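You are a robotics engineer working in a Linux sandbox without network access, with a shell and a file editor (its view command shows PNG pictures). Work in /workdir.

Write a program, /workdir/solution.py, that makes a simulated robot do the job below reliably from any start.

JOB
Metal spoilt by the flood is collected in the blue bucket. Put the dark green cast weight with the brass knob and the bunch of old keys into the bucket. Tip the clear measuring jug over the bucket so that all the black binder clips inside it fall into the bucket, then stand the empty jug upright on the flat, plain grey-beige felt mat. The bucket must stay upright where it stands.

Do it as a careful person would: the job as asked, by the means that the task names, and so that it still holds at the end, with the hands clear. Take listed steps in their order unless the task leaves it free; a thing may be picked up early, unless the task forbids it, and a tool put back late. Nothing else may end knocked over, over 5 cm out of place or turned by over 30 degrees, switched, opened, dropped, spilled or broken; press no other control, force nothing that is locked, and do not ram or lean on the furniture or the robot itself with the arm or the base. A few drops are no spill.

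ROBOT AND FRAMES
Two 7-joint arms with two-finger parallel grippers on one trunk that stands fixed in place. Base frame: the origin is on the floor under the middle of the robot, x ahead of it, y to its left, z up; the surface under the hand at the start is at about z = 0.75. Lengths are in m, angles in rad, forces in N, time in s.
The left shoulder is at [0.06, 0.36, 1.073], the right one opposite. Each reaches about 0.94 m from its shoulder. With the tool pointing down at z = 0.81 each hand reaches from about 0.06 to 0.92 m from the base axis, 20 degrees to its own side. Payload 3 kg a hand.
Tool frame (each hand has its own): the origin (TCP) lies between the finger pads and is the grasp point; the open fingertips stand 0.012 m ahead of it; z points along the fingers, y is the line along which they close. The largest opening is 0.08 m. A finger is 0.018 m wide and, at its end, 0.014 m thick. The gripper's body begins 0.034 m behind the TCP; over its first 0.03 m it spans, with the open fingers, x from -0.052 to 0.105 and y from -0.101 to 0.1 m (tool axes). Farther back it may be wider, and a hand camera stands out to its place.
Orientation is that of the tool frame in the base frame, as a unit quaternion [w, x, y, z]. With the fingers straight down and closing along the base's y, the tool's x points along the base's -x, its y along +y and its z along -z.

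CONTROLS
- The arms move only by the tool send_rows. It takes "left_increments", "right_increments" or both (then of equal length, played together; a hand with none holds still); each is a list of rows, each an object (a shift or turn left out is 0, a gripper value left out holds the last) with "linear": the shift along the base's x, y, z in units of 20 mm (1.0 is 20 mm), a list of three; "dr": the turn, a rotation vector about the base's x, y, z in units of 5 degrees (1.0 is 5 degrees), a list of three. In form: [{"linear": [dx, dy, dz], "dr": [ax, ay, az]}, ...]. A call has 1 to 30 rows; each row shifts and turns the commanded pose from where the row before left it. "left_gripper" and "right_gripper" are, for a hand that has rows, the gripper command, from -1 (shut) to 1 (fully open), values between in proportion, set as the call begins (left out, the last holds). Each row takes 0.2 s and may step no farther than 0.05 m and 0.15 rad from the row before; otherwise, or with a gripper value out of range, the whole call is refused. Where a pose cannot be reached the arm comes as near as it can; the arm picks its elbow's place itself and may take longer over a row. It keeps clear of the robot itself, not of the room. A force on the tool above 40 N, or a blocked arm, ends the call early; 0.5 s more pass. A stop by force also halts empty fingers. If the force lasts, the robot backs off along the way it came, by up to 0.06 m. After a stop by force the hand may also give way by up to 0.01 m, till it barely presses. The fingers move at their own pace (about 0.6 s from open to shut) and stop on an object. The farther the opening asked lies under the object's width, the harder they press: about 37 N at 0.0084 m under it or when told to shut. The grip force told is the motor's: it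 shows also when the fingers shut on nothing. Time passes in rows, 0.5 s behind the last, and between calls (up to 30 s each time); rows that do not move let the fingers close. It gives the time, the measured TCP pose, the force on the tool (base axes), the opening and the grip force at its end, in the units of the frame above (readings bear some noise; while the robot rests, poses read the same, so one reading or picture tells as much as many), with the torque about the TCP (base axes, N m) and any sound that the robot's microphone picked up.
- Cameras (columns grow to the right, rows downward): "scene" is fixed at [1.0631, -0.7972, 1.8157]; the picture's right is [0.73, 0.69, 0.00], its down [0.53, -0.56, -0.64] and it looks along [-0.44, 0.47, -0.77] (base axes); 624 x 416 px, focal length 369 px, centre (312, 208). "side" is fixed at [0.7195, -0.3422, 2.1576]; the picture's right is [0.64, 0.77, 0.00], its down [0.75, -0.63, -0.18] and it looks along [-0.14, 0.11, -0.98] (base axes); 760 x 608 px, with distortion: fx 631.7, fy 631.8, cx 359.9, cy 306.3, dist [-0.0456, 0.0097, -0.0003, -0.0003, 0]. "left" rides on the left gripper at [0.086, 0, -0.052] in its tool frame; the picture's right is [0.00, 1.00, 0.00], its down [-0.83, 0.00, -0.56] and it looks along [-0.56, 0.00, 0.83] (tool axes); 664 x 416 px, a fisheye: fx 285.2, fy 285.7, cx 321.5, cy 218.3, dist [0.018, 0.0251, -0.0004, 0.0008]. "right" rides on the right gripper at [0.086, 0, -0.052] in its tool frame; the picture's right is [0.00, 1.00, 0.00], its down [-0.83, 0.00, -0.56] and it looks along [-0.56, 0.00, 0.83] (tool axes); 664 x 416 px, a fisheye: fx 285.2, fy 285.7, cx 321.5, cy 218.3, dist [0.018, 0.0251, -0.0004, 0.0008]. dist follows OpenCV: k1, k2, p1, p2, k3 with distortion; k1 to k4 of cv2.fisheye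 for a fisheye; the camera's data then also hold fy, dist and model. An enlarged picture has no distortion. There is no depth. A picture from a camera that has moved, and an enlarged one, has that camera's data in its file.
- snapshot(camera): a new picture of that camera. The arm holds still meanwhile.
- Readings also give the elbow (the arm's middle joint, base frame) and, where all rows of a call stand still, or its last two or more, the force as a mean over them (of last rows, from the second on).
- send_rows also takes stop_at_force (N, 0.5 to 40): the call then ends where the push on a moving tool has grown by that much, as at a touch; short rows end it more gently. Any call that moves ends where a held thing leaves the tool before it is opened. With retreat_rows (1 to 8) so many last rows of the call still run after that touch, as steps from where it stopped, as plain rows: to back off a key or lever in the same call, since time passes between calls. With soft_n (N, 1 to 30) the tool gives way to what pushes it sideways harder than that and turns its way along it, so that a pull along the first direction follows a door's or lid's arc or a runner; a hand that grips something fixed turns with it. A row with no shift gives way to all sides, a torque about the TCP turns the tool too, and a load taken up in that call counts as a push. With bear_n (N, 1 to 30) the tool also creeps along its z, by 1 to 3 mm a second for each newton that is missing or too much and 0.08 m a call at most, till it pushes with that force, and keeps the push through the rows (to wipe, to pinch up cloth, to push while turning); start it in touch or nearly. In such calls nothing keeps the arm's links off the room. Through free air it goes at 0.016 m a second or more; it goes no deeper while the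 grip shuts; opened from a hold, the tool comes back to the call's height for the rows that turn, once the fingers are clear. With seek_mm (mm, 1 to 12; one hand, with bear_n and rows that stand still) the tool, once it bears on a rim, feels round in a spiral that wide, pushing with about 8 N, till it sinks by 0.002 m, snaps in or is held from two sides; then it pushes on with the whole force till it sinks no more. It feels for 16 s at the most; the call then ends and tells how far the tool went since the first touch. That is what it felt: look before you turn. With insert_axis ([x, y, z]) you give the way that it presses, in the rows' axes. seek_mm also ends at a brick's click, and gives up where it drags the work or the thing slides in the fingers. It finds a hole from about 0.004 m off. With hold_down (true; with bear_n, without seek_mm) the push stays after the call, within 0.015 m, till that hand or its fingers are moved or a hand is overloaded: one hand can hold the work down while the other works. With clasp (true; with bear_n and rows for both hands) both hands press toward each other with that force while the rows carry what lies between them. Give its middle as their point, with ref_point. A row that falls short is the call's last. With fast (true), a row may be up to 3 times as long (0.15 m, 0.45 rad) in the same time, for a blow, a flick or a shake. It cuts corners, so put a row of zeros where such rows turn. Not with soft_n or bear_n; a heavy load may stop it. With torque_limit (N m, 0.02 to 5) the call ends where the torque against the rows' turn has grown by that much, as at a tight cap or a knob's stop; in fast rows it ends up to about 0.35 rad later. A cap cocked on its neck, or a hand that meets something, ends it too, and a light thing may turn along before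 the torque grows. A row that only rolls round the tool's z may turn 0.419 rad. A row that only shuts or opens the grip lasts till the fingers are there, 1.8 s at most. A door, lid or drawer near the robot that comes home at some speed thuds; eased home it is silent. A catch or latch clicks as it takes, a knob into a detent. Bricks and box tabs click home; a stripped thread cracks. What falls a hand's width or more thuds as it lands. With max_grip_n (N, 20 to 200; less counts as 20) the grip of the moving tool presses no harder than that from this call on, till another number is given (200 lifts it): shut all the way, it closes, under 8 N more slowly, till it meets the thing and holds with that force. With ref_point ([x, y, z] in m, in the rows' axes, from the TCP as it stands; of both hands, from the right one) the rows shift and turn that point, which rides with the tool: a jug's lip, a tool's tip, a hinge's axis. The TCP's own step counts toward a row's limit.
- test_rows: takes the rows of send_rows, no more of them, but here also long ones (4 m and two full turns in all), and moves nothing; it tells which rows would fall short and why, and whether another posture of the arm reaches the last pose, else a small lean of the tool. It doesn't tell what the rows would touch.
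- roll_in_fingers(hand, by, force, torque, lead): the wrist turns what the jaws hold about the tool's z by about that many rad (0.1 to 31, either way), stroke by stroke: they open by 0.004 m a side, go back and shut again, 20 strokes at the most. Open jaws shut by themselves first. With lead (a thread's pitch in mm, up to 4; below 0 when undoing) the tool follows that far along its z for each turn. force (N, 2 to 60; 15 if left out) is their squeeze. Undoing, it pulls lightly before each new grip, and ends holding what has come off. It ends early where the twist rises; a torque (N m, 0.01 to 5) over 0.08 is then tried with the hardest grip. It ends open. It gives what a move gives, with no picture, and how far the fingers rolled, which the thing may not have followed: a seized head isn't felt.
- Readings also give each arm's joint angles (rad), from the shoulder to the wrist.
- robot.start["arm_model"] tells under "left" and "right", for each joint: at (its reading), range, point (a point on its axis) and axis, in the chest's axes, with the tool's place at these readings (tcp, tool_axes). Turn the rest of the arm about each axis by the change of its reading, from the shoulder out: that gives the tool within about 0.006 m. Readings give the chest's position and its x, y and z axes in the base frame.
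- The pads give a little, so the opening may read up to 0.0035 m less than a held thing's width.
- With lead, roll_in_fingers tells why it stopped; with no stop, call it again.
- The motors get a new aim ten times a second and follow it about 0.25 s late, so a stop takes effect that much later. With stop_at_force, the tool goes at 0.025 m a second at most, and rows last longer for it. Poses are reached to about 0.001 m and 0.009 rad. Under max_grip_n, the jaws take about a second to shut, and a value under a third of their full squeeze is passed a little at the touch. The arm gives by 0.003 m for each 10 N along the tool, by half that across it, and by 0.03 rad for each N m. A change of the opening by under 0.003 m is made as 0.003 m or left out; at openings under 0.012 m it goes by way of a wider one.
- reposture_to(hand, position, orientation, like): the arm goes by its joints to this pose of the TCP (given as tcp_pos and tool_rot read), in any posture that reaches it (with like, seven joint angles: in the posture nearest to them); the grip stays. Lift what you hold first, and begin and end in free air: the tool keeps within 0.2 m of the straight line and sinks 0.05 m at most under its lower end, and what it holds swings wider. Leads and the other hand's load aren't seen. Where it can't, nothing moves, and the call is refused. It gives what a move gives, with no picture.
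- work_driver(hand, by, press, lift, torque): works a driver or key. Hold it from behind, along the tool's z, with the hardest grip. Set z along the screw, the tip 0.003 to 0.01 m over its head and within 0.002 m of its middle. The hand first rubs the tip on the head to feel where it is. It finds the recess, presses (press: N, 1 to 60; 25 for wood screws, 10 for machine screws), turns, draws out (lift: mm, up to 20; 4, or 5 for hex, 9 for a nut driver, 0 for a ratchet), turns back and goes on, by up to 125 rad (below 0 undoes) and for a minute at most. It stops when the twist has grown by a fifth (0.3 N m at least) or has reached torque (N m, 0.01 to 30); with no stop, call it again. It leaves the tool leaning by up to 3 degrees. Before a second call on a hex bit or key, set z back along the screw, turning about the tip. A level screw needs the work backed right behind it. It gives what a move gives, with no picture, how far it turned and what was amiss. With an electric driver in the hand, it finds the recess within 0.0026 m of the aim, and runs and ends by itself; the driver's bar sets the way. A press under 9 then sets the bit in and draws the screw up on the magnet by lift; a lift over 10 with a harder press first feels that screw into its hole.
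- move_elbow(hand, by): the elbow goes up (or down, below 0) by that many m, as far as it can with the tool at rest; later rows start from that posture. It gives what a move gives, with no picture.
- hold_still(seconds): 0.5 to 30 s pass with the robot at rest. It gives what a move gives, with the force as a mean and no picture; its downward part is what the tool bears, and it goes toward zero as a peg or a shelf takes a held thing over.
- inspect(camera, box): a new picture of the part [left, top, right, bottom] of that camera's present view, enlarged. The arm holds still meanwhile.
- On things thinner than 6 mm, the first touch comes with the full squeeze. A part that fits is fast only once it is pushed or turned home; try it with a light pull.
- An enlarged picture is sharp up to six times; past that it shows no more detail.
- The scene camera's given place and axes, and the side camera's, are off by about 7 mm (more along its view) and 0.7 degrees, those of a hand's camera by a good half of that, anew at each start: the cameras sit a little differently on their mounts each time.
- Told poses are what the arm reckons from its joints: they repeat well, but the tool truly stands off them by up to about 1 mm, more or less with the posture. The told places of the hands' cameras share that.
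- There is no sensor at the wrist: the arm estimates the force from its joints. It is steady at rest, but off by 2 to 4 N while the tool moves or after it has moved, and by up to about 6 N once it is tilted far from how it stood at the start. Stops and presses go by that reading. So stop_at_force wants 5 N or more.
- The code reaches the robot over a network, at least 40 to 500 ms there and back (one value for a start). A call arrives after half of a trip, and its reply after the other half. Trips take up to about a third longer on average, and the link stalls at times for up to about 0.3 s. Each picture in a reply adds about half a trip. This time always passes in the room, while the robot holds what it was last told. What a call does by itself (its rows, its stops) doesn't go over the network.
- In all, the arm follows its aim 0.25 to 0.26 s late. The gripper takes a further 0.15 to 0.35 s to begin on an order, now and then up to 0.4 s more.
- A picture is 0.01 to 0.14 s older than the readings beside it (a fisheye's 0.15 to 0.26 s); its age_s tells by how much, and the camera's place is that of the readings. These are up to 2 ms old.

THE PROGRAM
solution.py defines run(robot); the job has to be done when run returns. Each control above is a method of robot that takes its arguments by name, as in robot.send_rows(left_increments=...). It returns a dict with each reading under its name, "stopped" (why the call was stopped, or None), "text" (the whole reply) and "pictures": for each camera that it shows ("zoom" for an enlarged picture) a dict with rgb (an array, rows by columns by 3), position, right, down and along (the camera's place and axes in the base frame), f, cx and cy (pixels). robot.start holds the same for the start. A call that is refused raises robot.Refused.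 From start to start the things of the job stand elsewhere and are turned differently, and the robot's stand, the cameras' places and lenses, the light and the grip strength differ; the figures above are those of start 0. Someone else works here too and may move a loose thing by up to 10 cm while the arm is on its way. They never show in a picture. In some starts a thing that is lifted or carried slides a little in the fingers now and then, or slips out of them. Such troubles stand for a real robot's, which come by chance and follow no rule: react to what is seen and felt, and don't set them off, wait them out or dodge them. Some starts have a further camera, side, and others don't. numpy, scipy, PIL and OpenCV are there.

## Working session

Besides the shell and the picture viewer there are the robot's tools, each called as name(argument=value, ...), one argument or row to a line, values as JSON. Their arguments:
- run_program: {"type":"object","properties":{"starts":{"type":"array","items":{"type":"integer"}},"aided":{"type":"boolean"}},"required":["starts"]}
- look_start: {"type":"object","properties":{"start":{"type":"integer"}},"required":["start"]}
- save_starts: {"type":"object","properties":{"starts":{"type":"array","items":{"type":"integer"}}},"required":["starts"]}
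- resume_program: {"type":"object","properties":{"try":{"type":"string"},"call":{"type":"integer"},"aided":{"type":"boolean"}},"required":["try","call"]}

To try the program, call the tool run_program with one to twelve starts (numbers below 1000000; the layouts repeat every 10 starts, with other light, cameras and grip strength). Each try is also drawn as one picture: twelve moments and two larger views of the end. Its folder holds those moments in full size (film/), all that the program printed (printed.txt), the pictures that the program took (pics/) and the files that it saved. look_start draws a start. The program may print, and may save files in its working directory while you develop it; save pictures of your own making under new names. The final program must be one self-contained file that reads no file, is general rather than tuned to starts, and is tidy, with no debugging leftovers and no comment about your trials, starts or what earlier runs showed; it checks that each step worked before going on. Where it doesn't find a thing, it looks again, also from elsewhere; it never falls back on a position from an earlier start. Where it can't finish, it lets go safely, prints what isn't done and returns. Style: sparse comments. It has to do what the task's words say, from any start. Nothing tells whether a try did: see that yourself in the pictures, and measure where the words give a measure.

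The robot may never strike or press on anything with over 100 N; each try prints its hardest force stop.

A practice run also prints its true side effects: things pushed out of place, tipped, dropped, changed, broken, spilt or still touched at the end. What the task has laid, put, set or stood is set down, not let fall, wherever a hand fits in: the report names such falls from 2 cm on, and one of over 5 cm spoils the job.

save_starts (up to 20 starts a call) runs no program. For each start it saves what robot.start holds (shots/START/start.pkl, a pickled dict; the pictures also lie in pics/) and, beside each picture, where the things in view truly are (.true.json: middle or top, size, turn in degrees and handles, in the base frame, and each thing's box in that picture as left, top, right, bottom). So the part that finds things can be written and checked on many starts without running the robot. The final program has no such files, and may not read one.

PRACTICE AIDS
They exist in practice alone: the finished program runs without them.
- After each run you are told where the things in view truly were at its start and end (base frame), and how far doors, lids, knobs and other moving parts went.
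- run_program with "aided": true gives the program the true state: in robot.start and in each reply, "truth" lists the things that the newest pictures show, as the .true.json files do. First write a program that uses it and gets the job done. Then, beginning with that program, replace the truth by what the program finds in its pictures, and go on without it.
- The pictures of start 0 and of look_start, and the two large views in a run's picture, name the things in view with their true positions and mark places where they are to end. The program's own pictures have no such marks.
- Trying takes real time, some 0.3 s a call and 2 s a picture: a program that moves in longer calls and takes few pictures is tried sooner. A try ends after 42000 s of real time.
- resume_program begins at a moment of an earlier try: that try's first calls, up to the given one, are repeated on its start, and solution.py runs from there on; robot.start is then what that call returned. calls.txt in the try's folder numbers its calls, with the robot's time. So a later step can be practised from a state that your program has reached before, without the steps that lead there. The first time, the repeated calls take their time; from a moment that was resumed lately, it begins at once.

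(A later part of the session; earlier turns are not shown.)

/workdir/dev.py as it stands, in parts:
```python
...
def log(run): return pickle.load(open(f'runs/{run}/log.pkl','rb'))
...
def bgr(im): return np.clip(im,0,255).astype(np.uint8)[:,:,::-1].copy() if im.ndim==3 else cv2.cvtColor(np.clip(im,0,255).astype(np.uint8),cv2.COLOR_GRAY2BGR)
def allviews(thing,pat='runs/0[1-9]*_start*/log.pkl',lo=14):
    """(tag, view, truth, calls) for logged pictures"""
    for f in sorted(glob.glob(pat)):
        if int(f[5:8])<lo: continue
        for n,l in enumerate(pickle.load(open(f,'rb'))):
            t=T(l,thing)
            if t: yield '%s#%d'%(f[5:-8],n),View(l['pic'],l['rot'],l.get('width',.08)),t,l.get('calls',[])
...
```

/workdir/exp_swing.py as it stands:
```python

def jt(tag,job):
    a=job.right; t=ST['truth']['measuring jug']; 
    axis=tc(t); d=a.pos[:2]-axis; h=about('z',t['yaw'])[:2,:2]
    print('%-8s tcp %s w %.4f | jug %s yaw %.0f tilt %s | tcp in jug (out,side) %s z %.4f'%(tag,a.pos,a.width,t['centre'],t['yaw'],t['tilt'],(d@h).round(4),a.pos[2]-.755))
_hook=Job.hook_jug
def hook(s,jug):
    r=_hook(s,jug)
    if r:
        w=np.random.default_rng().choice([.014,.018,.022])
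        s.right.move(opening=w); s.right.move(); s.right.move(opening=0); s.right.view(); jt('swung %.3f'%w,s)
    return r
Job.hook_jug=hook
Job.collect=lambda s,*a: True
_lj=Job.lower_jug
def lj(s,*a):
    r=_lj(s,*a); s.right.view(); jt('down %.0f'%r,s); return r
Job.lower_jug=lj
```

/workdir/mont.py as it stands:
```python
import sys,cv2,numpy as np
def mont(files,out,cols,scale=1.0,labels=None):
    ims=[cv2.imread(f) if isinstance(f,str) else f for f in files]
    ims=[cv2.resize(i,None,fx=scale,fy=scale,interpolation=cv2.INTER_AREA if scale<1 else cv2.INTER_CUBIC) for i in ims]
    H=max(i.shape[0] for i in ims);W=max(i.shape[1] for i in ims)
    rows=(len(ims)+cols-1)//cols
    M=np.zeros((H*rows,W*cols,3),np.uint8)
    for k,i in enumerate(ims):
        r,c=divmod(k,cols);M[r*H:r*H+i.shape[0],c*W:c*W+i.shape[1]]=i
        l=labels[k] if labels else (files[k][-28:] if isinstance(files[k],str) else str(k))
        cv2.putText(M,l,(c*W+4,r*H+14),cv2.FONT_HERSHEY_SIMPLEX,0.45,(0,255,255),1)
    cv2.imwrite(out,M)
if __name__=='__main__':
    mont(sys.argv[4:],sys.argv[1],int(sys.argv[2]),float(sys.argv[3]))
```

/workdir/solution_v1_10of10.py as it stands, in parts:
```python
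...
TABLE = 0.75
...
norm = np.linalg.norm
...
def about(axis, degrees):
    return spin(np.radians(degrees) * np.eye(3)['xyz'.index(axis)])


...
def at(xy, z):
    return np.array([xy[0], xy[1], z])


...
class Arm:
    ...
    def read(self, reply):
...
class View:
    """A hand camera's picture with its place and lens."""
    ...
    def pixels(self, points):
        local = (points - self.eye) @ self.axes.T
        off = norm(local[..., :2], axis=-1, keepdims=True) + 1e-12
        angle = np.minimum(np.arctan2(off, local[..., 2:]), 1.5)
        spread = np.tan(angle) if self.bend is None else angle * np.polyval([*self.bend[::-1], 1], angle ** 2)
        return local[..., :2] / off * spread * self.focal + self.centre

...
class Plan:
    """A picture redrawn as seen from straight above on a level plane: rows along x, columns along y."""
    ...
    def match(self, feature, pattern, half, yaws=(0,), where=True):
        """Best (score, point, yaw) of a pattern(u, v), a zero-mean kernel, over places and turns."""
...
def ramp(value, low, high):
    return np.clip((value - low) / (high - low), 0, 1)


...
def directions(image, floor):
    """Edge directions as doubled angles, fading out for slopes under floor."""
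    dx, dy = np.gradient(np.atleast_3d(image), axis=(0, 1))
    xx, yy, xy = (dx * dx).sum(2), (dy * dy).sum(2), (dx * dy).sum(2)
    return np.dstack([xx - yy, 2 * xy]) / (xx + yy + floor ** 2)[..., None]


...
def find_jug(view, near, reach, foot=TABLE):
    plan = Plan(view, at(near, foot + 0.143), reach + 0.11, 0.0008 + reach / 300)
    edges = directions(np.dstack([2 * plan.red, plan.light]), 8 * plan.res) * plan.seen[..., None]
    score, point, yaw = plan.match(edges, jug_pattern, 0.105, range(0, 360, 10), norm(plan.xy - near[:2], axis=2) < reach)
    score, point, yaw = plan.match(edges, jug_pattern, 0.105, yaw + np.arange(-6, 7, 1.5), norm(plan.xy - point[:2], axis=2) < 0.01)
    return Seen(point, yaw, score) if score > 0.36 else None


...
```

run_program(
  starts=[50,51,52,53,54,55,56,57,58,59],
  aided=true,
)

```text
start 50: the program ran to its end; ended at 116 s after 73 calls; force stops 0; side effects: none; picture: runs/026_start50/film.png
truly, at the start (base frame, m): bench weight middle [0.62, 0.373, 0.777], turned 7.0 degrees; bucket middle [0.608, 0.004, 0.882], turned -14.0 degrees; bunch of keys middle [0.722, 0.453, 0.753], turned -178.0 degrees; measuring jug middle [0.635, -0.292, 0.822], turned 180.0 degrees; binder clip middle [0.667, -0.292, 0.762], turned -90.0 degrees; binder clip middle [0.643, -0.292, 0.778], turned -90.0 degrees; pressing felt middle [0.544, -0.621, 0.752], turned 52.0 degrees; bucket handle middle [0.576, -0.125, 0.988], turned to 93.0 degrees (shut 93.0, open -93.0)
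truly, at the end (base frame, m): bench weight middle [0.62, 0.373, 0.777], turned 7.0 degrees; bucket middle [0.608, 0.004, 0.882], turned -14.0 degrees; bunch of keys middle [0.722, 0.453, 0.753], turned -178.0 degrees; measuring jug middle [0.552, -0.63, 0.827], turned 163.0 degrees; binder clip middle [0.584, -0.051, 0.762], turned 86.0 degrees; binder clip middle [0.593, 0.056, 0.779], turned 133.0 degrees; pressing felt middle [0.544, -0.621, 0.752], turned 52.0 degrees
truly, parts that move: bucket handle turns from 93 (shut) to -93 (open) degrees: 93 at the start, 93 to 93 on the way, 93 at the end; wet hardback cover turns from 0 (shut) to 178 (open) degrees: -0 at the start, -0 to -0 on the way, -0 at the end
swung 0.022 tcp [ 0.5801 -0.291   1.223 ] w 0.0137 | jug [0.586, -0.278, 1.131] yaw -164 tilt 51 | tcp in jug (out,side) [0.0243 0.0109] z 0.4680
down 53  tcp [ 0.4787 -0.6008  0.8861] w 0.0136 | jug [0.549, -0.629, 0.833] yaw 165 tilt 7 | tcp in jug (out,side) [ 0.0902 -0.009 ] z 0.1311
Done.

start 51: the program ran to its end; ended at 104 s after 64 calls; force stops 0; side effects: none; picture: runs/026_start51/film.png
truly, at the start (base frame, m): bench weight middle [0.569, 0.41, 0.777], turned -114.0 degrees; bucket middle [0.694, 0.121, 0.882], turned 52.0 degrees; bunch of keys middle [0.787, 0.582, 0.753], turned -97.0 degrees; measuring jug middle [0.685, -0.168, 0.822], turned 180.0 degrees; binder clip middle [0.717, -0.168, 0.762], turned -90.0 degrees; binder clip middle [0.694, -0.168, 0.778], turned -90.0 degrees; pressing felt middle [0.685, -0.462, 0.752], turned 92.0 degrees
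truly, at the end (base frame, m): bench weight middle [0.569, 0.41, 0.777], turned -114.0 degrees; bucket middle [0.694, 0.121, 0.882], turned 52.0 degrees; bunch of keys middle [0.787, 0.582, 0.753], turned -97.0 degrees; measuring jug middle [0.674, -0.468, 0.827], turned 153.0 degrees; binder clip middle [0.631, 0.128, 0.762], turned -52.0 degrees; binder clip middle [0.712, 0.161, 0.762], turned 112.0 degrees; pressing felt middle [0.685, -0.462, 0.752], turned 92.0 degrees
truly, parts that move: bucket handle turns from 93 (shut) to -93 (open) degrees: 93 at the start, 93 to 93 on the way, 93 at the end; wet hardback cover turns from 0 (shut) to 178 (open) degrees: -0 at the start, -0 to -0 on the way, -0 at the end
swung 0.014 tcp [ 0.6297 -0.1685  1.2238] w 0.0120 | jug [0.681, -0.168, 1.152] yaw 178 tilt 12 | tcp in jug (out,side) [0.0663 0.0023] z 0.4688
down 0   tcp [ 0.6203 -0.4437  0.8888] w 0.0105 | jug [0.674, -0.468, 0.828] yaw 153 tilt 0 | tcp in jug (out,side) [0.0739 0.0027] z 0.1338
Done.

start 52: the program ran to its end; ended at 111 s after 73 calls; force stops 0; side effects: none; picture: runs/026_start52/film.png
truly, at the start (base frame, m): bench weight middle [0.399, 0.395, 0.777], turned -67.0 degrees; bucket middle [0.537, 0.092, 0.882], turned -69.0 degrees; bunch of keys middle [0.732, 0.559, 0.753], turned 32.0 degrees; measuring jug middle [0.535, -0.192, 0.822], turned 180.0 degrees; binder clip middle [0.567, -0.192, 0.762], turned -90.0 degrees; binder clip middle [0.544, -0.192, 0.778], turned -90.0 degrees; pressing felt middle [0.494, -0.581, 0.752], turned -139.0 degrees; bucket handle middle [0.413, 0.045, 0.988], turned to 93.0 degrees (shut 93.0, open -93.0)
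truly, at the end (base frame, m): bench weight middle [0.399, 0.395, 0.777], turned -67.0 degrees; bucket middle [0.537, 0.092, 0.882], turned -69.0 degrees; bunch of keys middle [0.732, 0.559, 0.753], turned 32.0 degrees; measuring jug middle [0.509, -0.586, 0.827], turned 167.0 degrees; binder clip middle [0.506, 0.056, 0.756], turned -37.0 degrees; binder clip middle [0.474, 0.089, 0.756], turned 103.0 degrees; pressing felt middle [0.494, -0.581, 0.752], turned -139.0 degrees
truly, parts that move: bucket handle turns from 93 (shut) to -93 (open) degrees: 93 at the start, 93 to 93 on the way, 93 at the end; wet hardback cover turns from 0 (shut) to 178 (open) degrees: -0 at the start, -0 to -0 on the way, -0 at the end
swung 0.014 tcp [ 0.4787 -0.1921  1.2244] w 0.0122 | jug [0.479, -0.179, 1.133] yaw -153 tilt 55 | tcp in jug (out,side) [0.0212 0.0115] z 0.4694
down 57  tcp [ 0.4367 -0.5565  0.8876] w 0.0122 | jug [0.507, -0.588, 0.836] yaw 170 tilt 11 | tcp in jug (out,side) [ 0.0897 -0.0188] z 0.1326
Done.

start 53: the program ran to its end; ended at 135 s after 85 calls; force stops 0; side effects: none; picture: runs/026_start53/film.png
truly, at the start (base frame, m): bench weight middle [0.616, 0.447, 0.777], turned 99.0 degrees; bucket middle [0.714, 0.178, 0.882], turned 141.0 degrees; bunch of keys middle [0.792, 0.622, 0.753], turned 34.0 degrees; measuring jug middle [0.685, -0.116, 0.822], turned -180.0 degrees; binder clip middle [0.717, -0.116, 0.762], turned -90.0 degrees; binder clip middle [0.694, -0.116, 0.778], turned -90.0 degrees; pressing felt middle [0.706, -0.422, 0.752], turned -120.0 degrees
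truly, at the end (base frame, m): bench weight middle [0.616, 0.447, 0.777], turned 99.0 degrees; bucket middle [0.714, 0.178, 0.882], turned 141.0 degrees; bunch of keys middle [0.792, 0.622, 0.753], turned 34.0 degrees; measuring jug middle [0.696, -0.422, 0.827], turned 162.0 degrees; binder clip middle [0.764, 0.13, 0.756], turned 54.0 degrees; binder clip middle [0.689, 0.116, 0.762], turned -89.0 degrees; pressing felt middle [0.706, -0.422, 0.752], turned -120.0 degrees
truly, parts that move: bucket handle turns from 93 (shut) to -93 (open) degrees: 93 at the start, 93 to 93 on the way, 93 at the end; wet hardback cover turns from 0 (shut) to 178 (open) degrees: -0 at the start, -0 to -0 on the way, -0 at the end
swung 0.022 tcp [ 0.6287 -0.1162  1.224 ] w 0.0138 | jug [0.639, -0.103, 1.132] yaw -169 tilt 49 | tcp in jug (out,side) [0.0276 0.011 ] z 0.4690
down 45  tcp [ 0.6294 -0.3976  0.8899] w 0.0138 | jug [0.696, -0.423, 0.831] yaw 162 tilt 4 | tcp in jug (out,side) [ 0.0862 -0.0036] z 0.1349
Done.

start 54: the program ran to its end; ended at 149 s after 92 calls; force stops 0; side effects: none; picture: runs/026_start54/film.png
truly, at the start (base frame, m): bench weight middle [0.436, 0.235, 0.777], turned -42.0 degrees; bucket middle [0.657, 0.15, 0.882], turned 90.0 degrees; bunch of keys middle [0.767, 0.505, 0.753], turned -140.0 degrees; measuring jug middle [0.622, -0.18, 0.822], turned 180.0 degrees; binder clip middle [0.654, -0.18, 0.762], turned -90.0 degrees; binder clip middle [0.631, -0.18, 0.778], turned -90.0 degrees; pressing felt middle [0.547, -0.482, 0.752], turned 67.0 degrees
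truly, at the end (base frame, m): bench weight middle [0.436, 0.235, 0.777], turned -42.0 degrees; bucket middle [0.657, 0.15, 0.882], turned 90.0 degrees; bunch of keys middle [0.767, 0.505, 0.753], turned -140.0 degrees; measuring jug middle [0.557, -0.488, 0.827], turned 166.0 degrees; binder clip middle [0.607, 0.139, 0.756], turned -162.0 degrees; binder clip middle [0.647, 0.078, 0.756], turned 70.0 degrees; pressing felt middle [0.547, -0.482, 0.752], turned 67.0 degrees
truly, parts that move: bucket handle turns from 93 (shut) to -93 (open) degrees: 93 at the start, 93 to 93 on the way, 93 at the end; wet hardback cover turns from 0 (shut) to 178 (open) degrees: -0 at the start, -0 to -0 on the way, -0 at the end
swung 0.022 tcp [ 0.5683 -0.1798  1.2245] w 0.0138 | jug [0.579, -0.167, 1.133] yaw -169 tilt 48 | tcp in jug (out,side) [0.0279 0.0105] z 0.4695
down 50  tcp [ 0.484  -0.4607  0.8836] w 0.0129 | jug [0.553, -0.488, 0.829] yaw 165 tilt 2 | tcp in jug (out,side) [ 0.0887 -0.0085] z 0.1286
Done.

start 55: the program ran to its end; ended at 178 s after 114 calls; force stops 0; side effects: none; picture: runs/026_start55/film.png
truly, at the start (base frame, m): bench weight middle [0.722, 0.198, 0.777], turned -89.0 degrees; bucket middle [0.668, -0.078, 0.882], turned -32.0 degrees; bunch of keys middle [0.829, 0.281, 0.753], turned 160.0 degrees; measuring jug middle [0.685, -0.348, 0.822], turned 180.0 degrees; binder clip middle [0.717, -0.348, 0.762], turned -90.0 degrees; binder clip middle [0.693, -0.348, 0.778], turned -90.0 degrees; pressing felt middle [0.72, -0.541, 0.752], turned 12.0 degrees; bucket handle middle [0.598, -0.191, 0.988], turned to 93.0 degrees (shut 93.0, open -93.0)
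truly, at the end (base frame, m): bench weight middle [0.722, 0.198, 0.777], turned -89.0 degrees; bucket middle [0.668, -0.078, 0.882], turned -32.0 degrees; bunch of keys middle [0.829, 0.281, 0.753], turned 160.0 degrees; measuring jug middle [0.725, -0.551, 0.827], turned 167.0 degrees; binder clip middle [0.585, -0.079, 0.756], turned -163.0 degrees; binder clip middle [0.679, -0.106, 0.756], turned 42.0 degrees; pressing felt middle [0.72, -0.541, 0.752], turned 12.0 degrees; bucket handle middle [0.598, -0.191, 0.988], turned to 93.0 degrees (shut 93.0, open -93.0)
truly, parts that move: bucket handle turns from 93 (shut) to -93 (open) degrees: 93 at the start, 93 to 93 on the way, 93 at the end; wet hardback cover turns from 0 (shut) to 178 (open) degrees: -0 at the start, -0 to -0 on the way, -0 at the end
swung 0.014 tcp [ 0.6289 -0.3497  1.2237] w 0.0133 | jug [0.635, -0.335, 1.133] yaw -164 tilt 51 | tcp in jug (out,side) [0.0249 0.0124] z 0.4687
down 54  tcp [ 0.653  -0.5227  0.8878] w 0.0119 | jug [0.723, -0.553, 0.835] yaw 171 tilt 11 | tcp in jug (out,side) [ 0.0889 -0.019 ] z 0.1328
Done.

start 56: the program ran to its end; ended at 114 s after 70 calls; force stops 0; side effects: none; picture: runs/026_start56/film.png
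truly, at the start (base frame, m): bench weight middle [0.536, 0.248, 0.777], turned -132.0 degrees; bucket middle [0.599, -0.026, 0.882], turned 98.0 degrees; bunch of keys middle [0.695, 0.24, 0.753], turned -175.0 degrees; measuring jug middle [0.635, -0.417, 0.822], turned -180.0 degrees; binder clip middle [0.667, -0.417, 0.762], turned -90.0 degrees; binder clip middle [0.644, -0.417, 0.778], turned -90.0 degrees; pressing felt middle [0.498, -0.641, 0.752], turned -83.0 degrees
truly, at the end (base frame, m): bench weight middle [0.536, 0.248, 0.777], turned -132.0 degrees; bucket middle [0.599, -0.026, 0.882], turned 98.0 degrees; bunch of keys middle [0.695, 0.24, 0.753], turned -175.0 degrees; measuring jug middle [0.497, -0.642, 0.827], turned 156.0 degrees; binder clip middle [0.62, -0.016, 0.762], turned -159.0 degrees; binder clip middle [0.515, -0.031, 0.779], turned -71.0 degrees; pressing felt middle [0.498, -0.641, 0.752], turned -83.0 degrees
truly, parts that move: bucket handle turns from 93 (shut) to -93 (open) degrees: 93 at the start, 93 to 93 on the way, 93 at the end
swung 0.022 tcp [ 0.5795 -0.4171  1.2235] w 0.0138 | jug [0.587, -0.402, 1.131] yaw -173 tilt 51 | tcp in jug (out,side) [0.0243 0.0141] z 0.4685
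down 47  tcp [ 0.4289 -0.6187  0.889 ] w 0.0134 | jug [0.498, -0.643, 0.831] yaw 157 tilt 3 | tcp in jug (out,side) [0.0881 0.0046] z 0.1340
Done.

start 57: the program ran to its end; ended at 127 s after 70 calls; force stops 0; side effects: none; picture: runs/026_start57/film.png
truly, at the start (base frame, m): bench weight middle [0.582, 0.324, 0.777], turned 74.0 degrees; bucket middle [0.632, 0.029, 0.882], turned 1.0 degrees; bunch of keys middle [0.822, 0.45, 0.753], turned -137.0 degrees; measuring jug middle [0.645, -0.23, 0.822], turned -180.0 degrees; binder clip middle [0.677, -0.23, 0.762], turned -90.0 degrees; binder clip middle [0.654, -0.23, 0.778], turned -90.0 degrees; pressing felt middle [0.595, -0.629, 0.752], turned 106.0 degrees; bucket handle middle [0.635, -0.104, 0.988], turned to 93.0 degrees (shut 93.0, open -93.0)
truly, at the end (base frame, m): bench weight middle [0.582, 0.324, 0.777], turned 74.0 degrees; bucket middle [0.632, 0.029, 0.882], turned 1.0 degrees; bunch of keys middle [0.822, 0.45, 0.753], turned -137.0 degrees; measuring jug middle [0.591, -0.626, 0.827], turned 166.0 degrees; binder clip middle [0.636, -0.014, 0.762], turned 0.0 degrees; binder clip middle [0.602, 0.047, 0.779], turned 148.0 degrees; pressing felt middle [0.595, -0.629, 0.752], turned 106.0 degrees
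truly, parts that move: bucket handle turns from 93 (shut) to -93 (open) degrees: 93 at the start, 93 to 93 on the way, 93 at the end; wet hardback cover turns from 0 (shut) to 178 (open) degrees: -0 at the start, -0 to -0 on the way, -0 at the end
swung 0.022 tcp [ 0.5883 -0.2295  1.2242] w 0.0095 | jug [0.601, -0.219, 1.133] yaw -161 tilt 49 | tcp in jug (out,side) [0.0304 0.0058] z 0.4692
down 25  tcp [ 0.5236 -0.6049  0.8879] w 0.0090 | jug [0.588, -0.637, 0.832] yaw 161 tilt 6 | tcp in jug (out,side) [ 0.0863 -0.0094] z 0.1329
Done.

start 58: the program ran to its end; ended at 348 s after 214 calls; force stops 0; side effects: none; picture: runs/026_start58/film.png
truly, at the start (base frame, m): bench weight middle [0.648, 0.522, 0.777], turned -33.0 degrees; bucket middle [0.711, 0.157, 0.882], turned 159.0 degrees; bunch of keys middle [0.789, 0.537, 0.753], turned 85.0 degrees; measuring jug middle [0.685, -0.112, 0.822], turned 180.0 degrees; binder clip middle [0.717, -0.112, 0.762], turned -90.0 degrees; binder clip middle [0.694, -0.112, 0.778], turned -90.0 degrees; pressing felt middle [0.654, -0.498, 0.752], turned 82.0 degrees
truly, at the end (base frame, m): bench weight middle [0.648, 0.522, 0.777], turned -33.0 degrees; bucket middle [0.712, 0.157, 0.882], turned 159.0 degrees; bunch of keys middle [0.789, 0.537, 0.753], turned 85.0 degrees; measuring jug middle [0.653, -0.505, 0.827], turned 165.0 degrees; binder clip middle [0.676, 0.108, 0.756], turned 36.0 degrees; binder clip middle [0.664, 0.176, 0.779], turned -15.0 degrees; pressing felt middle [0.654, -0.498, 0.752], turned 82.0 degrees
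truly, parts that move: bucket handle turns from 93 (shut) to -93 (open) degrees: 93 at the start, 93 to 93 on the way, 93 at the end; wet hardback cover turns from 0 (shut) to 178 (open) degrees: -0 at the start, -0 to -0 on the way, -0 at the end
swung 0.014 tcp [ 0.6273 -0.1117  1.2239] w 0.0138 | jug [0.642, -0.101, 1.133] yaw -169 tilt 45 | tcp in jug (out,side) [0.0315 0.0077] z 0.4689
down 43  tcp [ 0.5857 -0.4781  0.8876] w 0.0126 | jug [0.653, -0.506, 0.831] yaw 166 tilt 3 | tcp in jug (out,side) [ 0.0871 -0.0108] z 0.1326
Not done: standing the empty jug on the mat.

start 59: the program ran to its end; ended at 111 s after 71 calls; force stops 0; side effects: none; picture: runs/026_start59/film.png
truly, at the start (base frame, m): bench weight middle [0.421, 0.438, 0.777], turned -10.0 degrees; bucket middle [0.606, 0.137, 0.882], turned -171.0 degrees; bunch of keys middle [0.698, 0.493, 0.753], turned 155.0 degrees; measuring jug middle [0.585, -0.144, 0.822], turned 180.0 degrees; binder clip middle [0.617, -0.144, 0.762], turned -90.0 degrees; binder clip middle [0.594, -0.144, 0.778], turned -90.0 degrees; pressing felt middle [0.503, -0.503, 0.752], turned 162.0 degrees; bucket handle middle [0.586, 0.268, 0.988], turned to 93.0 degrees (shut 93.0, open -93.0)
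truly, at the end (base frame, m): bench weight middle [0.421, 0.438, 0.777], turned -10.0 degrees; bucket middle [0.606, 0.137, 0.882], turned -171.0 degrees; bunch of keys middle [0.698, 0.493, 0.753], turned 155.0 degrees; measuring jug middle [0.505, -0.503, 0.827], turned 156.0 degrees; binder clip middle [0.643, 0.073, 0.779], turned 56.0 degrees; binder clip middle [0.565, 0.152, 0.756], turned -30.0 degrees; pressing felt middle [0.503, -0.503, 0.752], turned 162.0 degrees; bucket handle middle [0.586, 0.268, 0.988], turned to 93.0 degrees (shut 93.0, open -93.0)
truly, parts that move: bucket handle turns from 93 (shut) to -93 (open) degrees: 93 at the start, 93 to 93 on the way, 93 at the end
swung 0.022 tcp [ 0.528  -0.1438  1.2237] w 0.0135 | jug [0.536, -0.129, 1.131] yaw -175 tilt 52 | tcp in jug (out,side) [0.0243 0.014 ] z 0.4687
down 48  tcp [ 0.4331 -0.4782  0.8882] w 0.0133 | jug [0.503, -0.502, 0.831] yaw 156 tilt 3 | tcp in jug (out,side) [0.0885 0.0067] z 0.1332
Done.
```

```bash
cd /workdir && for s in 58 55 54 53; do echo == $s; sed -n '/stand_jug/,$p' runs/026_start$s/events.txt | grep -v find_back | cut -c1-150 | head -42; done
```

```text
== 58
  80 stand_jug 0 (cpu 0.1)
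  85    #16 find_mat (0.35,) [ 0.651 -0.501] y84 s0.89 err [-3. -3.]
  88    #17 find_jug (0.35,) [ 0.759 -0.829] y228 s0.50 err [  92. -320.]
  92    #18 find_jug (0.11,) [ 0.804 -0.871] y52 s0.42 err [ 136. -362.]
  92    #19 find_jug (0.015,) [ 0.8   -0.859] y50 s0.40 err [ 133. -350.]
  96    #20 find_jug (0.11,) [ 0.782 -0.877] y308 s0.47 err [ 114. -369.]
  96    #21 find_jug (0.015,) [ 0.78  -0.887] y314 s0.44 err [ 113. -378.]
  96 measure (np.False_, (([ 0.7732, -0.8593]), ('ERR', ([ 105.7, -350.4]), 'dyaw -30', 'tilt', 0, 'r 1.020'))) (cpu 2.6)
 101    #22 find_jug (0.11,) [ 0.793 -0.904] y227 s0.48 err [ 126. -395.]
 101    #23 find_jug (0.015,) [ 0.792 -0.903] y314 s0.45 err [ 125. -394.]
 106    #24 find_jug (0.11,) [ 0.777 -0.89 ] y308 s0.47 err [ 109. -381.]
 106    #25 find_jug (0.015,) [ 0.777 -0.889] y308 s0.44 err [ 110. -380.]
 106 measure (np.True_, (([ 0.7925, -0.8887]), ('ERR', ([ 125. , -379.8]), 'dyaw -36', 'tilt', 0, 'r 1.050'))) (cpu 2.6)
 106    #26 dark_area  0.000207
 112    #27 find_jug_floor () [ 0.848 -0.839] y0 s0.31 err [ 180. -330.]
 115 hook_jug (False, 0.04) (cpu 0.0)
 122   reposture right [0.279, -0.513, -0.468, 2.058, -0.222, 1.552, -0.129]
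 123    #28 find_mat (0.35,) [ 0.652 -0.501] y84 s0.88 err [-2. -3.]
 127    #29 find_jug (0.35,) [ 0.758 -0.829] y230 s0.50 err [  91. -321.]
 131    #30 find_jug (0.11,) [ 0.806 -0.87 ] y52 s0.42 err [ 138. -362.]
 131    #31 find_jug (0.015,) [ 0.804 -0.87 ] y50 s0.40 err [ 136. -361.]
 135    #32 find_jug (0.11,) [ 0.781 -0.88 ] y308 s0.48 err [ 114. -371.]
 135    #33 find_jug (0.015,) [ 0.782 -0.88 ] y308 s0.43 err [ 115. -371.]
 135 measure (np.False_, (([ 0.7863, -0.8618]), ('ERR', ([ 118.8, -353. ]), 'dyaw -36', 'tilt', 0, 'r 1.023'))) (cpu 2.4)
 140    #34 find_jug (0.11,) [ 0.796 -0.904] y230 s0.48 err [ 128. -395.]
 140    #35 find_jug (0.015,) [ 0.795 -0.904] y314 s0.44 err [ 127. -395.]
 144    #36 find_jug (0.11,) [ 0.779 -0.888] y308 s0.47 err [ 112. -379.]
 144    #37 find_jug (0.015,) [ 0.779 -0.89 ] y308 s0.43 err [ 111. -381.]
 144 measure (np.True_, (([ 0.795 , -0.8886]), ('ERR', ([ 127.5, -379.8]), 'dyaw -36', 'tilt', 0, 'r 1.051'))) (cpu 2.6)
 144    #38 dark_area  0.000104
 150    #39 find_jug_floor () [ 0.85  -0.839] y0 s0.32 err [ 182. -330.]
 154 hook_jug (False, 0.04) (cpu 0.0)
 160   reposture right [0.279, -0.513, -0.464, 2.059, -0.225, 1.55, -0.126]
 161    #40 find_mat (0.35,) [ 0.652 -0.501] y84 s0.89 err [-2. -3.]
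 165    #41 find_jug (0.35,) [ 0.758 -0.828] y228 s0.50 err [  91. -320.]
 168    #42 find_jug (0.11,) [ 0.807 -0.87 ] y52 s0.42 err [ 140. -362.]
 168    #43 find_jug (0.015,) [ 0.804 -0.87 ] y52 s0.40 err [ 136. -361.]
 173    #44 find_jug (0.11,) [ 0.781 -0.88 ] y307 s0.48 err [ 113. -371.]
 173    #45 find_jug (0.015,) [ 0.781 -0.89 ] y314 s0.43 err [ 113. -381.]
 173 measure (np.False_, (([ 0.7798, -0.865 ]), ('ERR', ([ 112.3, -356.1]), 'dyaw -30', 'tilt', 0, 'r 1.026'))) (cpu 2.5)
 177    #46 find_jug (0.11,) [ 0.796 -0.906] y228 s0.48 err [ 129. -397.]
 177    #47 find_jug (0.015,) [ 0.793 -0.905] y314 s0.44 err [ 126. -396.]
== 55
  82 stand_jug 0 (cpu 0.1)
  87    #16 find_mat (0.35,) [ 0.72  -0.549] y12 s0.90 err [ 0. -8.]
  91    #17 find_jug (0.35,) [ 0.764 -0.887] y130 s0.46 err [  25. -333.]
  95    #18 find_jug (0.11,) [ 0.799 -0.836] y312 s0.44 err [  59. -281.]
  95    #19 find_jug (0.015,) [ 0.792 -0.838] y316 s0.40 err [  52. -284.]
  99    #20 find_jug (0.11,) [ 0.778 -0.803] y308 s0.44 err [  38. -248.]
  99    #21 find_jug (0.015,) [ 0.778 -0.804] y310 s0.42 err [  39. -249.]
  99 measure (np.False_, (([ 0.8064, -0.8151]), ('ERR', ([  66.7, -260.8]), 'dyaw -37', 'tilt', 0, 'r 0.742'))) (cpu 2.6)
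 104    #22 find_jug (0.11,) [ 0.806 -0.808] y308 s0.44 err [  66. -254.]
 104    #23 find_jug (0.015,) [ 0.803 -0.819] y314 s0.40 err [  63. -264.]
 108    #24 find_jug (0.11,) [ 0.783 -0.797] y230 s0.44 err [  43. -243.]
 108    #25 find_jug (0.015,) [ 0.782 -0.798] y310 s0.41 err [  42. -243.]
 108 measure (np.False_, (([ 0.8047, -0.7977]), ('ERR', ([  65. , -243.3]), 'dyaw -37', 'tilt', 0, 'r 0.724'))) (cpu 2.6)
 114    #26 find_jug (0.35,) [ 0.584 -0.196] y190 s0.41 err [-156.  358.]
 118    #27 find_jug (0.11,) [ 0.611 -0.18 ] y177 s0.41 err [-129.  374.]
 118    #28 find_jug (0.015,) None
 118 measure (False, None) (cpu 1.2)
 125    #29 find_jug (0.35,) [ 0.659 -0.421] y148 s0.49 err [-80. 133.]
 129    #30 find_jug (0.11,) None
 129 measure (False, None) (cpu 0.6)
 134    #31 find_jug (0.35,) [ 0.729 -0.995] y310 s0.49 err [ -10. -440.]
 138    #32 find_jug (0.11,) [ 0.782 -1.016] y50 s0.48 err [  42. -462.]
 138    #33 find_jug (0.015,) [ 0.777 -1.017] y57 s0.36 err [  37. -463.]
 143    #34 find_jug (0.11,) [ 0.755 -0.991] y137 s0.48 err [  16. -437.]
 143    #35 find_jug (0.015,) [ 0.754 -0.99 ] y137 s0.40 err [  14. -435.]
 143 measure (np.False_, (([ 0.7815, -0.9945]), ('ERR', ([  41.9, -440.1]), 'dyaw -30', 'tilt', 0, 'r 0.915'))) (cpu 2.6)
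 147    #36 find_jug (0.11,) [ 0.795 -1.054] y312 s0.44 err [  55. -500.]
 147    #37 find_jug (0.015,) [ 0.797 -1.069] y243 s0.36 err [  57. -515.]
 152    #38 find_jug (0.11,) [ 0.753 -1.009] y136 s0.41 err [  13. -455.]
 152    #39 find_jug (0.015,) [ 0.762 -1.006] y137 s0.36 err [  22. -452.]
 152 measure (np.False_, (([ 0.8174, -1.0248]), ('ERR', ([  77.8, -470.4]), 'dyaw -30', 'tilt', 0, 'r 0.950'))) (cpu 2.6)
 158    #40 find_jug (0.35,) [ 0.74  -0.562] y330 s0.42 err [ 1. -8.]
 162    #41 find_jug (0.11,) [ 0.745 -0.557] y347 s0.62 err [ 6. -3.]
 162    #42 find_jug (0.015,) [ 0.745 -0.557] y348 s0.56 err [ 5. -2.]
 166    #43 find_jug (0.11,) [ 0.739 -0.564] y346 s0.56 err [ -0. -10.]
 166    #44 find_jug (0.015,) [ 0.74  -0.564] y346 s0.57 err [ 0. -9.]
 166 measure (np.True_, (([ 0.7383, -0.5567]), ('ERR', ([-1.3, -2.3]), 'dyaw -2', 'tilt', 0, 'r 0.476'))) (cpu 2.3)
 166    #45 dark_area  0.0
 173    #46 find_bucket (0.11,) [ 0.669 -0.085] y0 s0.60 err [ 1. -7.]
 173    #46 find_bucket (0.02,) [ 0.669 -0.085] y0 s0.61 err [ 1. -7.]
 173    #47 bucket_contents  0.003959
== 54
 119 stand_jug 0 (cpu 0.1)
 124    #24 find_mat (0.35,) [ 0.551 -0.485] y66 s0.87 err [ 4. -3.]
 127    #25 find_jug (0.35,) [ 0.58  -0.494] y347 s0.62 err [ 8. -3.]
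 131    #26 find_jug (0.11,) [ 0.576 -0.489] y346 s0.58 err [4. 2.]
 131    #27 find_jug (0.015,) [ 0.575 -0.488] y347 s0.52 err [3. 4.]
 135    #28 find_jug (0.11,) [ 0.577 -0.495] y346 s0.62 err [ 5. -3.]
 135    #29 find_jug (0.015,) [ 0.577 -0.494] y346 s0.55 err [ 5. -3.]
 135 measure (np.True_, (([ 0.5723, -0.4922]), ('ERR', ([ 0.7, -0.6]), 'dyaw -0', 'tilt', 0, 'r 0.649'))) (cpu 2.2)
 135    #30 dark_area  0.0
 143    #31 find_bucket (0.11,) [0.66  0.151] y0 s0.68 err [3. 1.]
 143    #31 find_bucket (0.02,) [0.66  0.151] y0 s0.69 err [3. 1.]
 143    #32 bucket_contents  0.0038529999999999997
== 53
  83 stand_jug 0 (cpu 0.1)
  88    #16 find_mat (0.35,) [ 0.697 -0.423] y60 s0.83 err [-9. -1.]
  92    #17 find_jug (0.35,) [ 0.758 -0.715] y307 s0.49 err [  48. -288.]
  96    #18 find_jug (0.11,) [ 0.801 -0.773] y128 s0.39 err [  91. -346.]
  96    #19 find_jug (0.015,) [ 0.8   -0.769] y50 s0.39 err [  90. -343.]
 100    #20 find_jug (0.11,) [ 0.777 -0.777] y308 s0.48 err [  67. -351.]
 100    #21 find_jug (0.015,) [ 0.777 -0.777] y308 s0.44 err [  67. -351.]
 100 measure (np.False_, (([ 0.783 , -0.7595]), ('ERR', ([  72.7, -332.9]), 'dyaw -34', 'tilt', 0, 'r 0.935'))) (cpu 2.5)
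 105    #22 find_jug (0.11,) [ 0.809 -0.781] y50 s0.41 err [  99. -354.]
 105    #23 find_jug (0.015,) [ 0.806 -0.78 ] y48 s0.39 err [  96. -353.]
 109    #24 find_jug (0.11,) [ 0.778 -0.782] y308 s0.48 err [  68. -355.]
 109    #25 find_jug (0.015,) [ 0.779 -0.781] y308 s0.43 err [  69. -354.]
 109 measure (np.False_, (([ 0.7917, -0.7645]), ('ERR', ([  81.4, -337.9]), 'dyaw -34', 'tilt', 0, 'r 0.941'))) (cpu 2.5)
 115    #26 find_jug (0.35,) [ 0.62  -0.394] y192 s0.40 err [-90.  33.]
 119    #27 find_jug (0.11,) [ 0.71  -0.431] y343 s0.60 err [-0. -5.]
 119    #28 find_jug (0.015,) [ 0.71 -0.43] y343 s0.55 err [-0. -4.]
 123    #29 find_jug (0.11,) [ 0.706 -0.429] y342 s0.60 err [-4. -2.]
 123    #30 find_jug (0.015,) [ 0.707 -0.427] y343 s0.54 err [-4. -0.]
 123 measure (np.True_, (([ 0.7103, -0.4268]), ('ERR', ([ 0.1, -0.1]), 'dyaw 1', 'tilt', 0, 'r 0.600'))) (cpu 2.3)
 123    #31 dark_area  0.0
 130    #32 find_bucket (0.11,) [0.709 0.171] y0 s0.56 err [-5. -7.]
 130    #32 find_bucket (0.02,) [0.709 0.171] y0 s0.57 err [-5. -7.]
 130    #33 bucket_contents  0.00361
```

```bash
cd /workdir
cat chk.py; python3 - <<'E'
exec(open('dev.py').read())
L=log('026_start58'); ims=[]
for n in (17,20):
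    l=L[n]; v=View(l['pic'],l['rot'],l['width']); a=l['calls'][0][1]; s=find_jug(v,*a)
    im=bgr(v.rgb); 
    c=s.point+.059*np.c_[np.cos(np.linspace(0,6.3,40)),np.sin(np.linspace(0,6.3,40)),np.zeros(40)]
    for p in v.pixels(c): cv2.circle(im,tuple(p.astype(int)),1,(0,0,255),-1)
    p=Plan(v,at(a[0],TABLE+.143),a[1]+.11,.0008+a[1]/300)
    ims.append(np.hstack([im,cv2.resize(bgr(np.exp(p.log)*p.seen[...,None]),(416,416))]))
cv2.imwrite('m1.png',np.vstack(ims))
E
```

```text
from dev import *
import sys
NAMES={'find_bucket':'bucket','find_weight':'bench weight','find_keys':'bunch of keys','find_jug':'measuring jug','find_jug_floor':'measuring jug','find_mat':'pressing felt'}
fn=sys.argv[1]; lo=int(sys.argv[2]) if len(sys.argv)>2 else 15
src=open('find.py').read()
for a,b in (('(0.65 if view.bend is None else 0.45)','0'),('(0.65 if view.bend is None else 0.42)','0'),('if score > 0.36 else','if score > 0 else'),('if score > 0.3 else','if score > 0 else'),('score) if score > 0.55 else','score) if score > 0 else')): src=src.replace(a,b)
exec(src)
res={}
for tag,v,t,calls in allviews(NAMES[fn],lo=lo):
    for n,a in calls:
        if n!=fn: continue
        r=globals()[fn](v,*a)
        c=np.array(t['centre'][:2])-(.015*about('z',t['yaw'])[:2,0] if 'jug' in fn else 0)
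        kind=('zoom' if v.bend is None else 'wide%.2f'%a[-1] if fn!='find_jug_floor' else 'f', 'none' if r is None else 'hit' if norm(r.point[:2]-c)<.025 else 'false')
        res.setdefault(kind,[]).append((round(float(r.score),2) if r else 0,tag.replace('_start','/')))
for k in sorted(res):
    x=sorted(res[k],reverse=k[1]=='false'); print(k,len(x),'median',x[len(x)//2][0],*['%s %s,'%e for e in x[:4]])
```

View /workdir/m1.png

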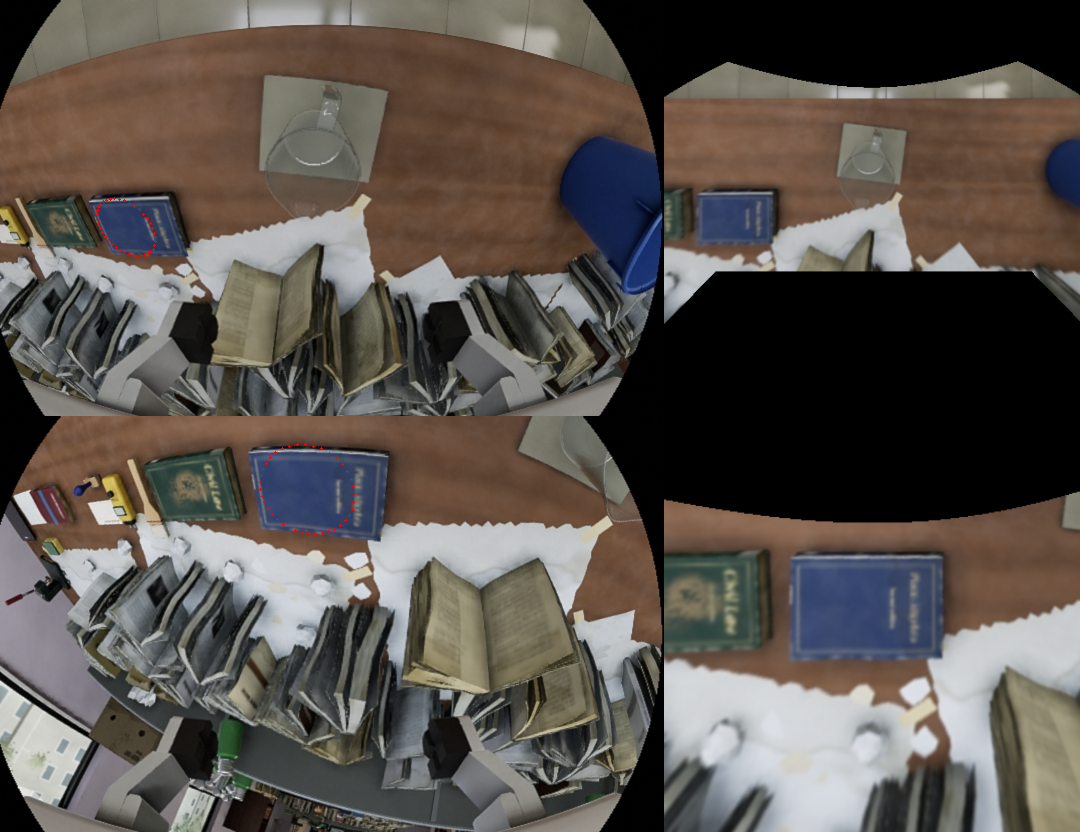

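```bash
cd /workdir && cat > ev_jug.py <<'E'
from dev import *
import sys, multiprocessing as mp
cv2.setNumThreads(1)
def felt(plan): return plan.other * (1 - plan.blue) * ramp(plan.light, 0.1, 0.3) * ramp(plan.yellow, -0.32, -0.22)
def one(x):
    tag,view,t,a=x; near,reach=a[:2]; near=np.array(near)
    c=np.array(t['centre'][:2])-.015*about('z',t['yaw'])[:2,0]
    half,res=reach+.11,.0008+reach/300
    plan=Plan(view,at(near,TABLE+.143),half,res); top=Plan(view,at(near,TABLE),half,res)
    size=(int(.14/res)|1,)*2
    ground=cv2.blur(np.maximum(1-top.other,felt(top))*top.seen,size)/(cv2.blur(top.seen*1.,size)+.02)
    edges=directions(np.dstack([2*plan.red,plan.light]),8*plan.res)*plan.seen[...,None]
    inr=norm(plan.xy-near[:2],axis=2)<reach; true=norm(plan.xy-c,axis=2)<.02
    out=dict(tag=tag,kind='zoom' if view.bend is None else 'w%.2f'%reach,mat=t['centre'][2]>.825)
    has=(inr&true&plan.seen).sum()>.5*np.pi*min(.02,reach)**2/res**2 and t['tilt']<5 and t['centre'][2]<.83
    far=norm(plan.xy-c,axis=2)>.13
    if has:
        s,p,_=plan.match(edges,jug_pattern,.105,t['yaw']+180+np.arange(-6,7,3),inr&true); out['true']=s
        out['g']=ground.ravel()[np.argmin(norm(plan.xy-p[:2],axis=2))]
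    if (inr&far).any():
        out['f0']=plan.match(edges,jug_pattern,.105,range(0,360,10),inr&far)[0]
        for g in (.5,.7): 
            s,p,_=plan.match(edges,jug_pattern,.105,range(0,360,10),inr&far&(ground>g)); out['f%.1f'%g]=s; out['p%.1f'%g]=p[:2].round(2)
    return out
jobs=[(tag,v,t,a) for tag,v,t,calls in allviews('measuring jug',lo=15) for n,a in calls if n=='find_jug' and (a[1]>.2 or int(tag[:3])>=20)]
print(len(jobs))
with mp.Pool() as P: R=P.map(one,jobs)
pickle.dump(R,open('evjug.pkl','wb'))
for kind in ('w0.35','w0.11','zoom'):
    for mat in (0,1):
        x=[r for r in R if r['kind']==kind and r['mat']==mat and 'true' in r]
        print(kind,'mat' if mat else 'wood',len(x),'true',np.sort([r['true'] for r in x])[:4],np.median([r['true'] for r in x]).round(2),'ground',np.sort([r['g'] for r in x])[:5])
    for k in ('f0','f0.5','f0.7'):
        x=sorted([r for r in R if r['kind']==kind and k in r],key=lambda r:-r[k])
        print('   ',k,[(round(float(r[k]),2),r['tag'].replace('_start','/'),r.get('p'+k[1:],np.zeros(0)).tolist()) for r in x[:4]])
E
nproc; time python3 ev_jug.py
```

```text
2
346
w0.35 wood 23 true [0.456 0.482 0.522 0.528] 0.61 ground [0.434 0.464 0.503 0.573 0.616]
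w0.35 mat 31 true [0.323 0.342 0.435 0.462] 0.54 ground [0.839 0.849 0.87  0.871 0.879]
    f0 [(0.52, '026/59#17', []), (0.5, '026/58#77', []), (0.5, '026/54#25', []), (0.5, '020/40#42', [])]
    f0.5 [(0.52, '026/59#17', [0.63, -0.81]), (0.5, '026/58#77', [0.76, -0.83]), (0.5, '026/54#25', [0.66, -0.73]), (0.5, '020/40#42', [0.67, -0.7])]
    f0.7 [(0.52, '026/59#17', [0.63, -0.81]), (0.5, '026/58#77', [0.76, -0.83]), (0.5, '020/40#42', [0.67, -0.7]), (0.5, '026/58#29', [0.76, -0.83])]
w0.11 wood 46 true [0.674 0.678 0.686 0.687] 0.76 ground [0.504 0.604 0.613 0.639 0.639]
w0.11 mat 40 true [0.527 0.545 0.547 0.549] 0.6 ground [0.775 0.812 0.823 0.832 0.832]
    f0 [(0.48, '026/58#60', []), (0.48, '026/58#32', []), (0.48, '026/58#96', []), (0.48, '026/58#34', [])]
    f0.5 [(0.48, '026/55#32', [0.78, -1.02]), (0.45, '026/55#34', [0.75, -0.99]), (0.4, '026/55#27', [0.61, -0.18]), (0.39, '026/55#24', [0.77, -0.92])]
    f0.7 [(0.39, '026/55#27', [0.61, -0.18]), (0.38, '026/55#34', [0.74, -0.99]), (0.26, '026/58#78', [0.71, -0.74]), (0.26, '026/53#18', [0.76, -0.64])]
zoom wood 46 true [0.559 0.562 0.572 0.573] 0.66 ground [0.489 0.575 0.635 0.656 0.676]
zoom mat 40 true [0.411 0.454 0.459 0.464] 0.51 ground [0.421 0.511 0.545 0.551 0.565]
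    f0 [(0.44, '026/58#97', []), (0.44, '026/58#69', []), (0.43, '026/58#49', []), (0.43, '026/58#25', [])]
    f0.5 [(0.39, '026/55#35', [0.75, -0.99]), (0.35, '026/55#39', [0.76, -1.01]), (0.35, '026/55#33', [0.78, -1.02]), (0.32, '026/55#28', [0.61, -0.18])]
    f0.7 [(0.39, '026/55#35', [0.75, -0.99]), (0.32, '026/55#28', [0.61, -0.18]), (0.29, '026/55#39', [0.75, -1.01]), (-0.0, '022/108#54', [0.67, -1.05])]
real	2m24.270s
user	4m10.307s
sys	0m6.752s
```

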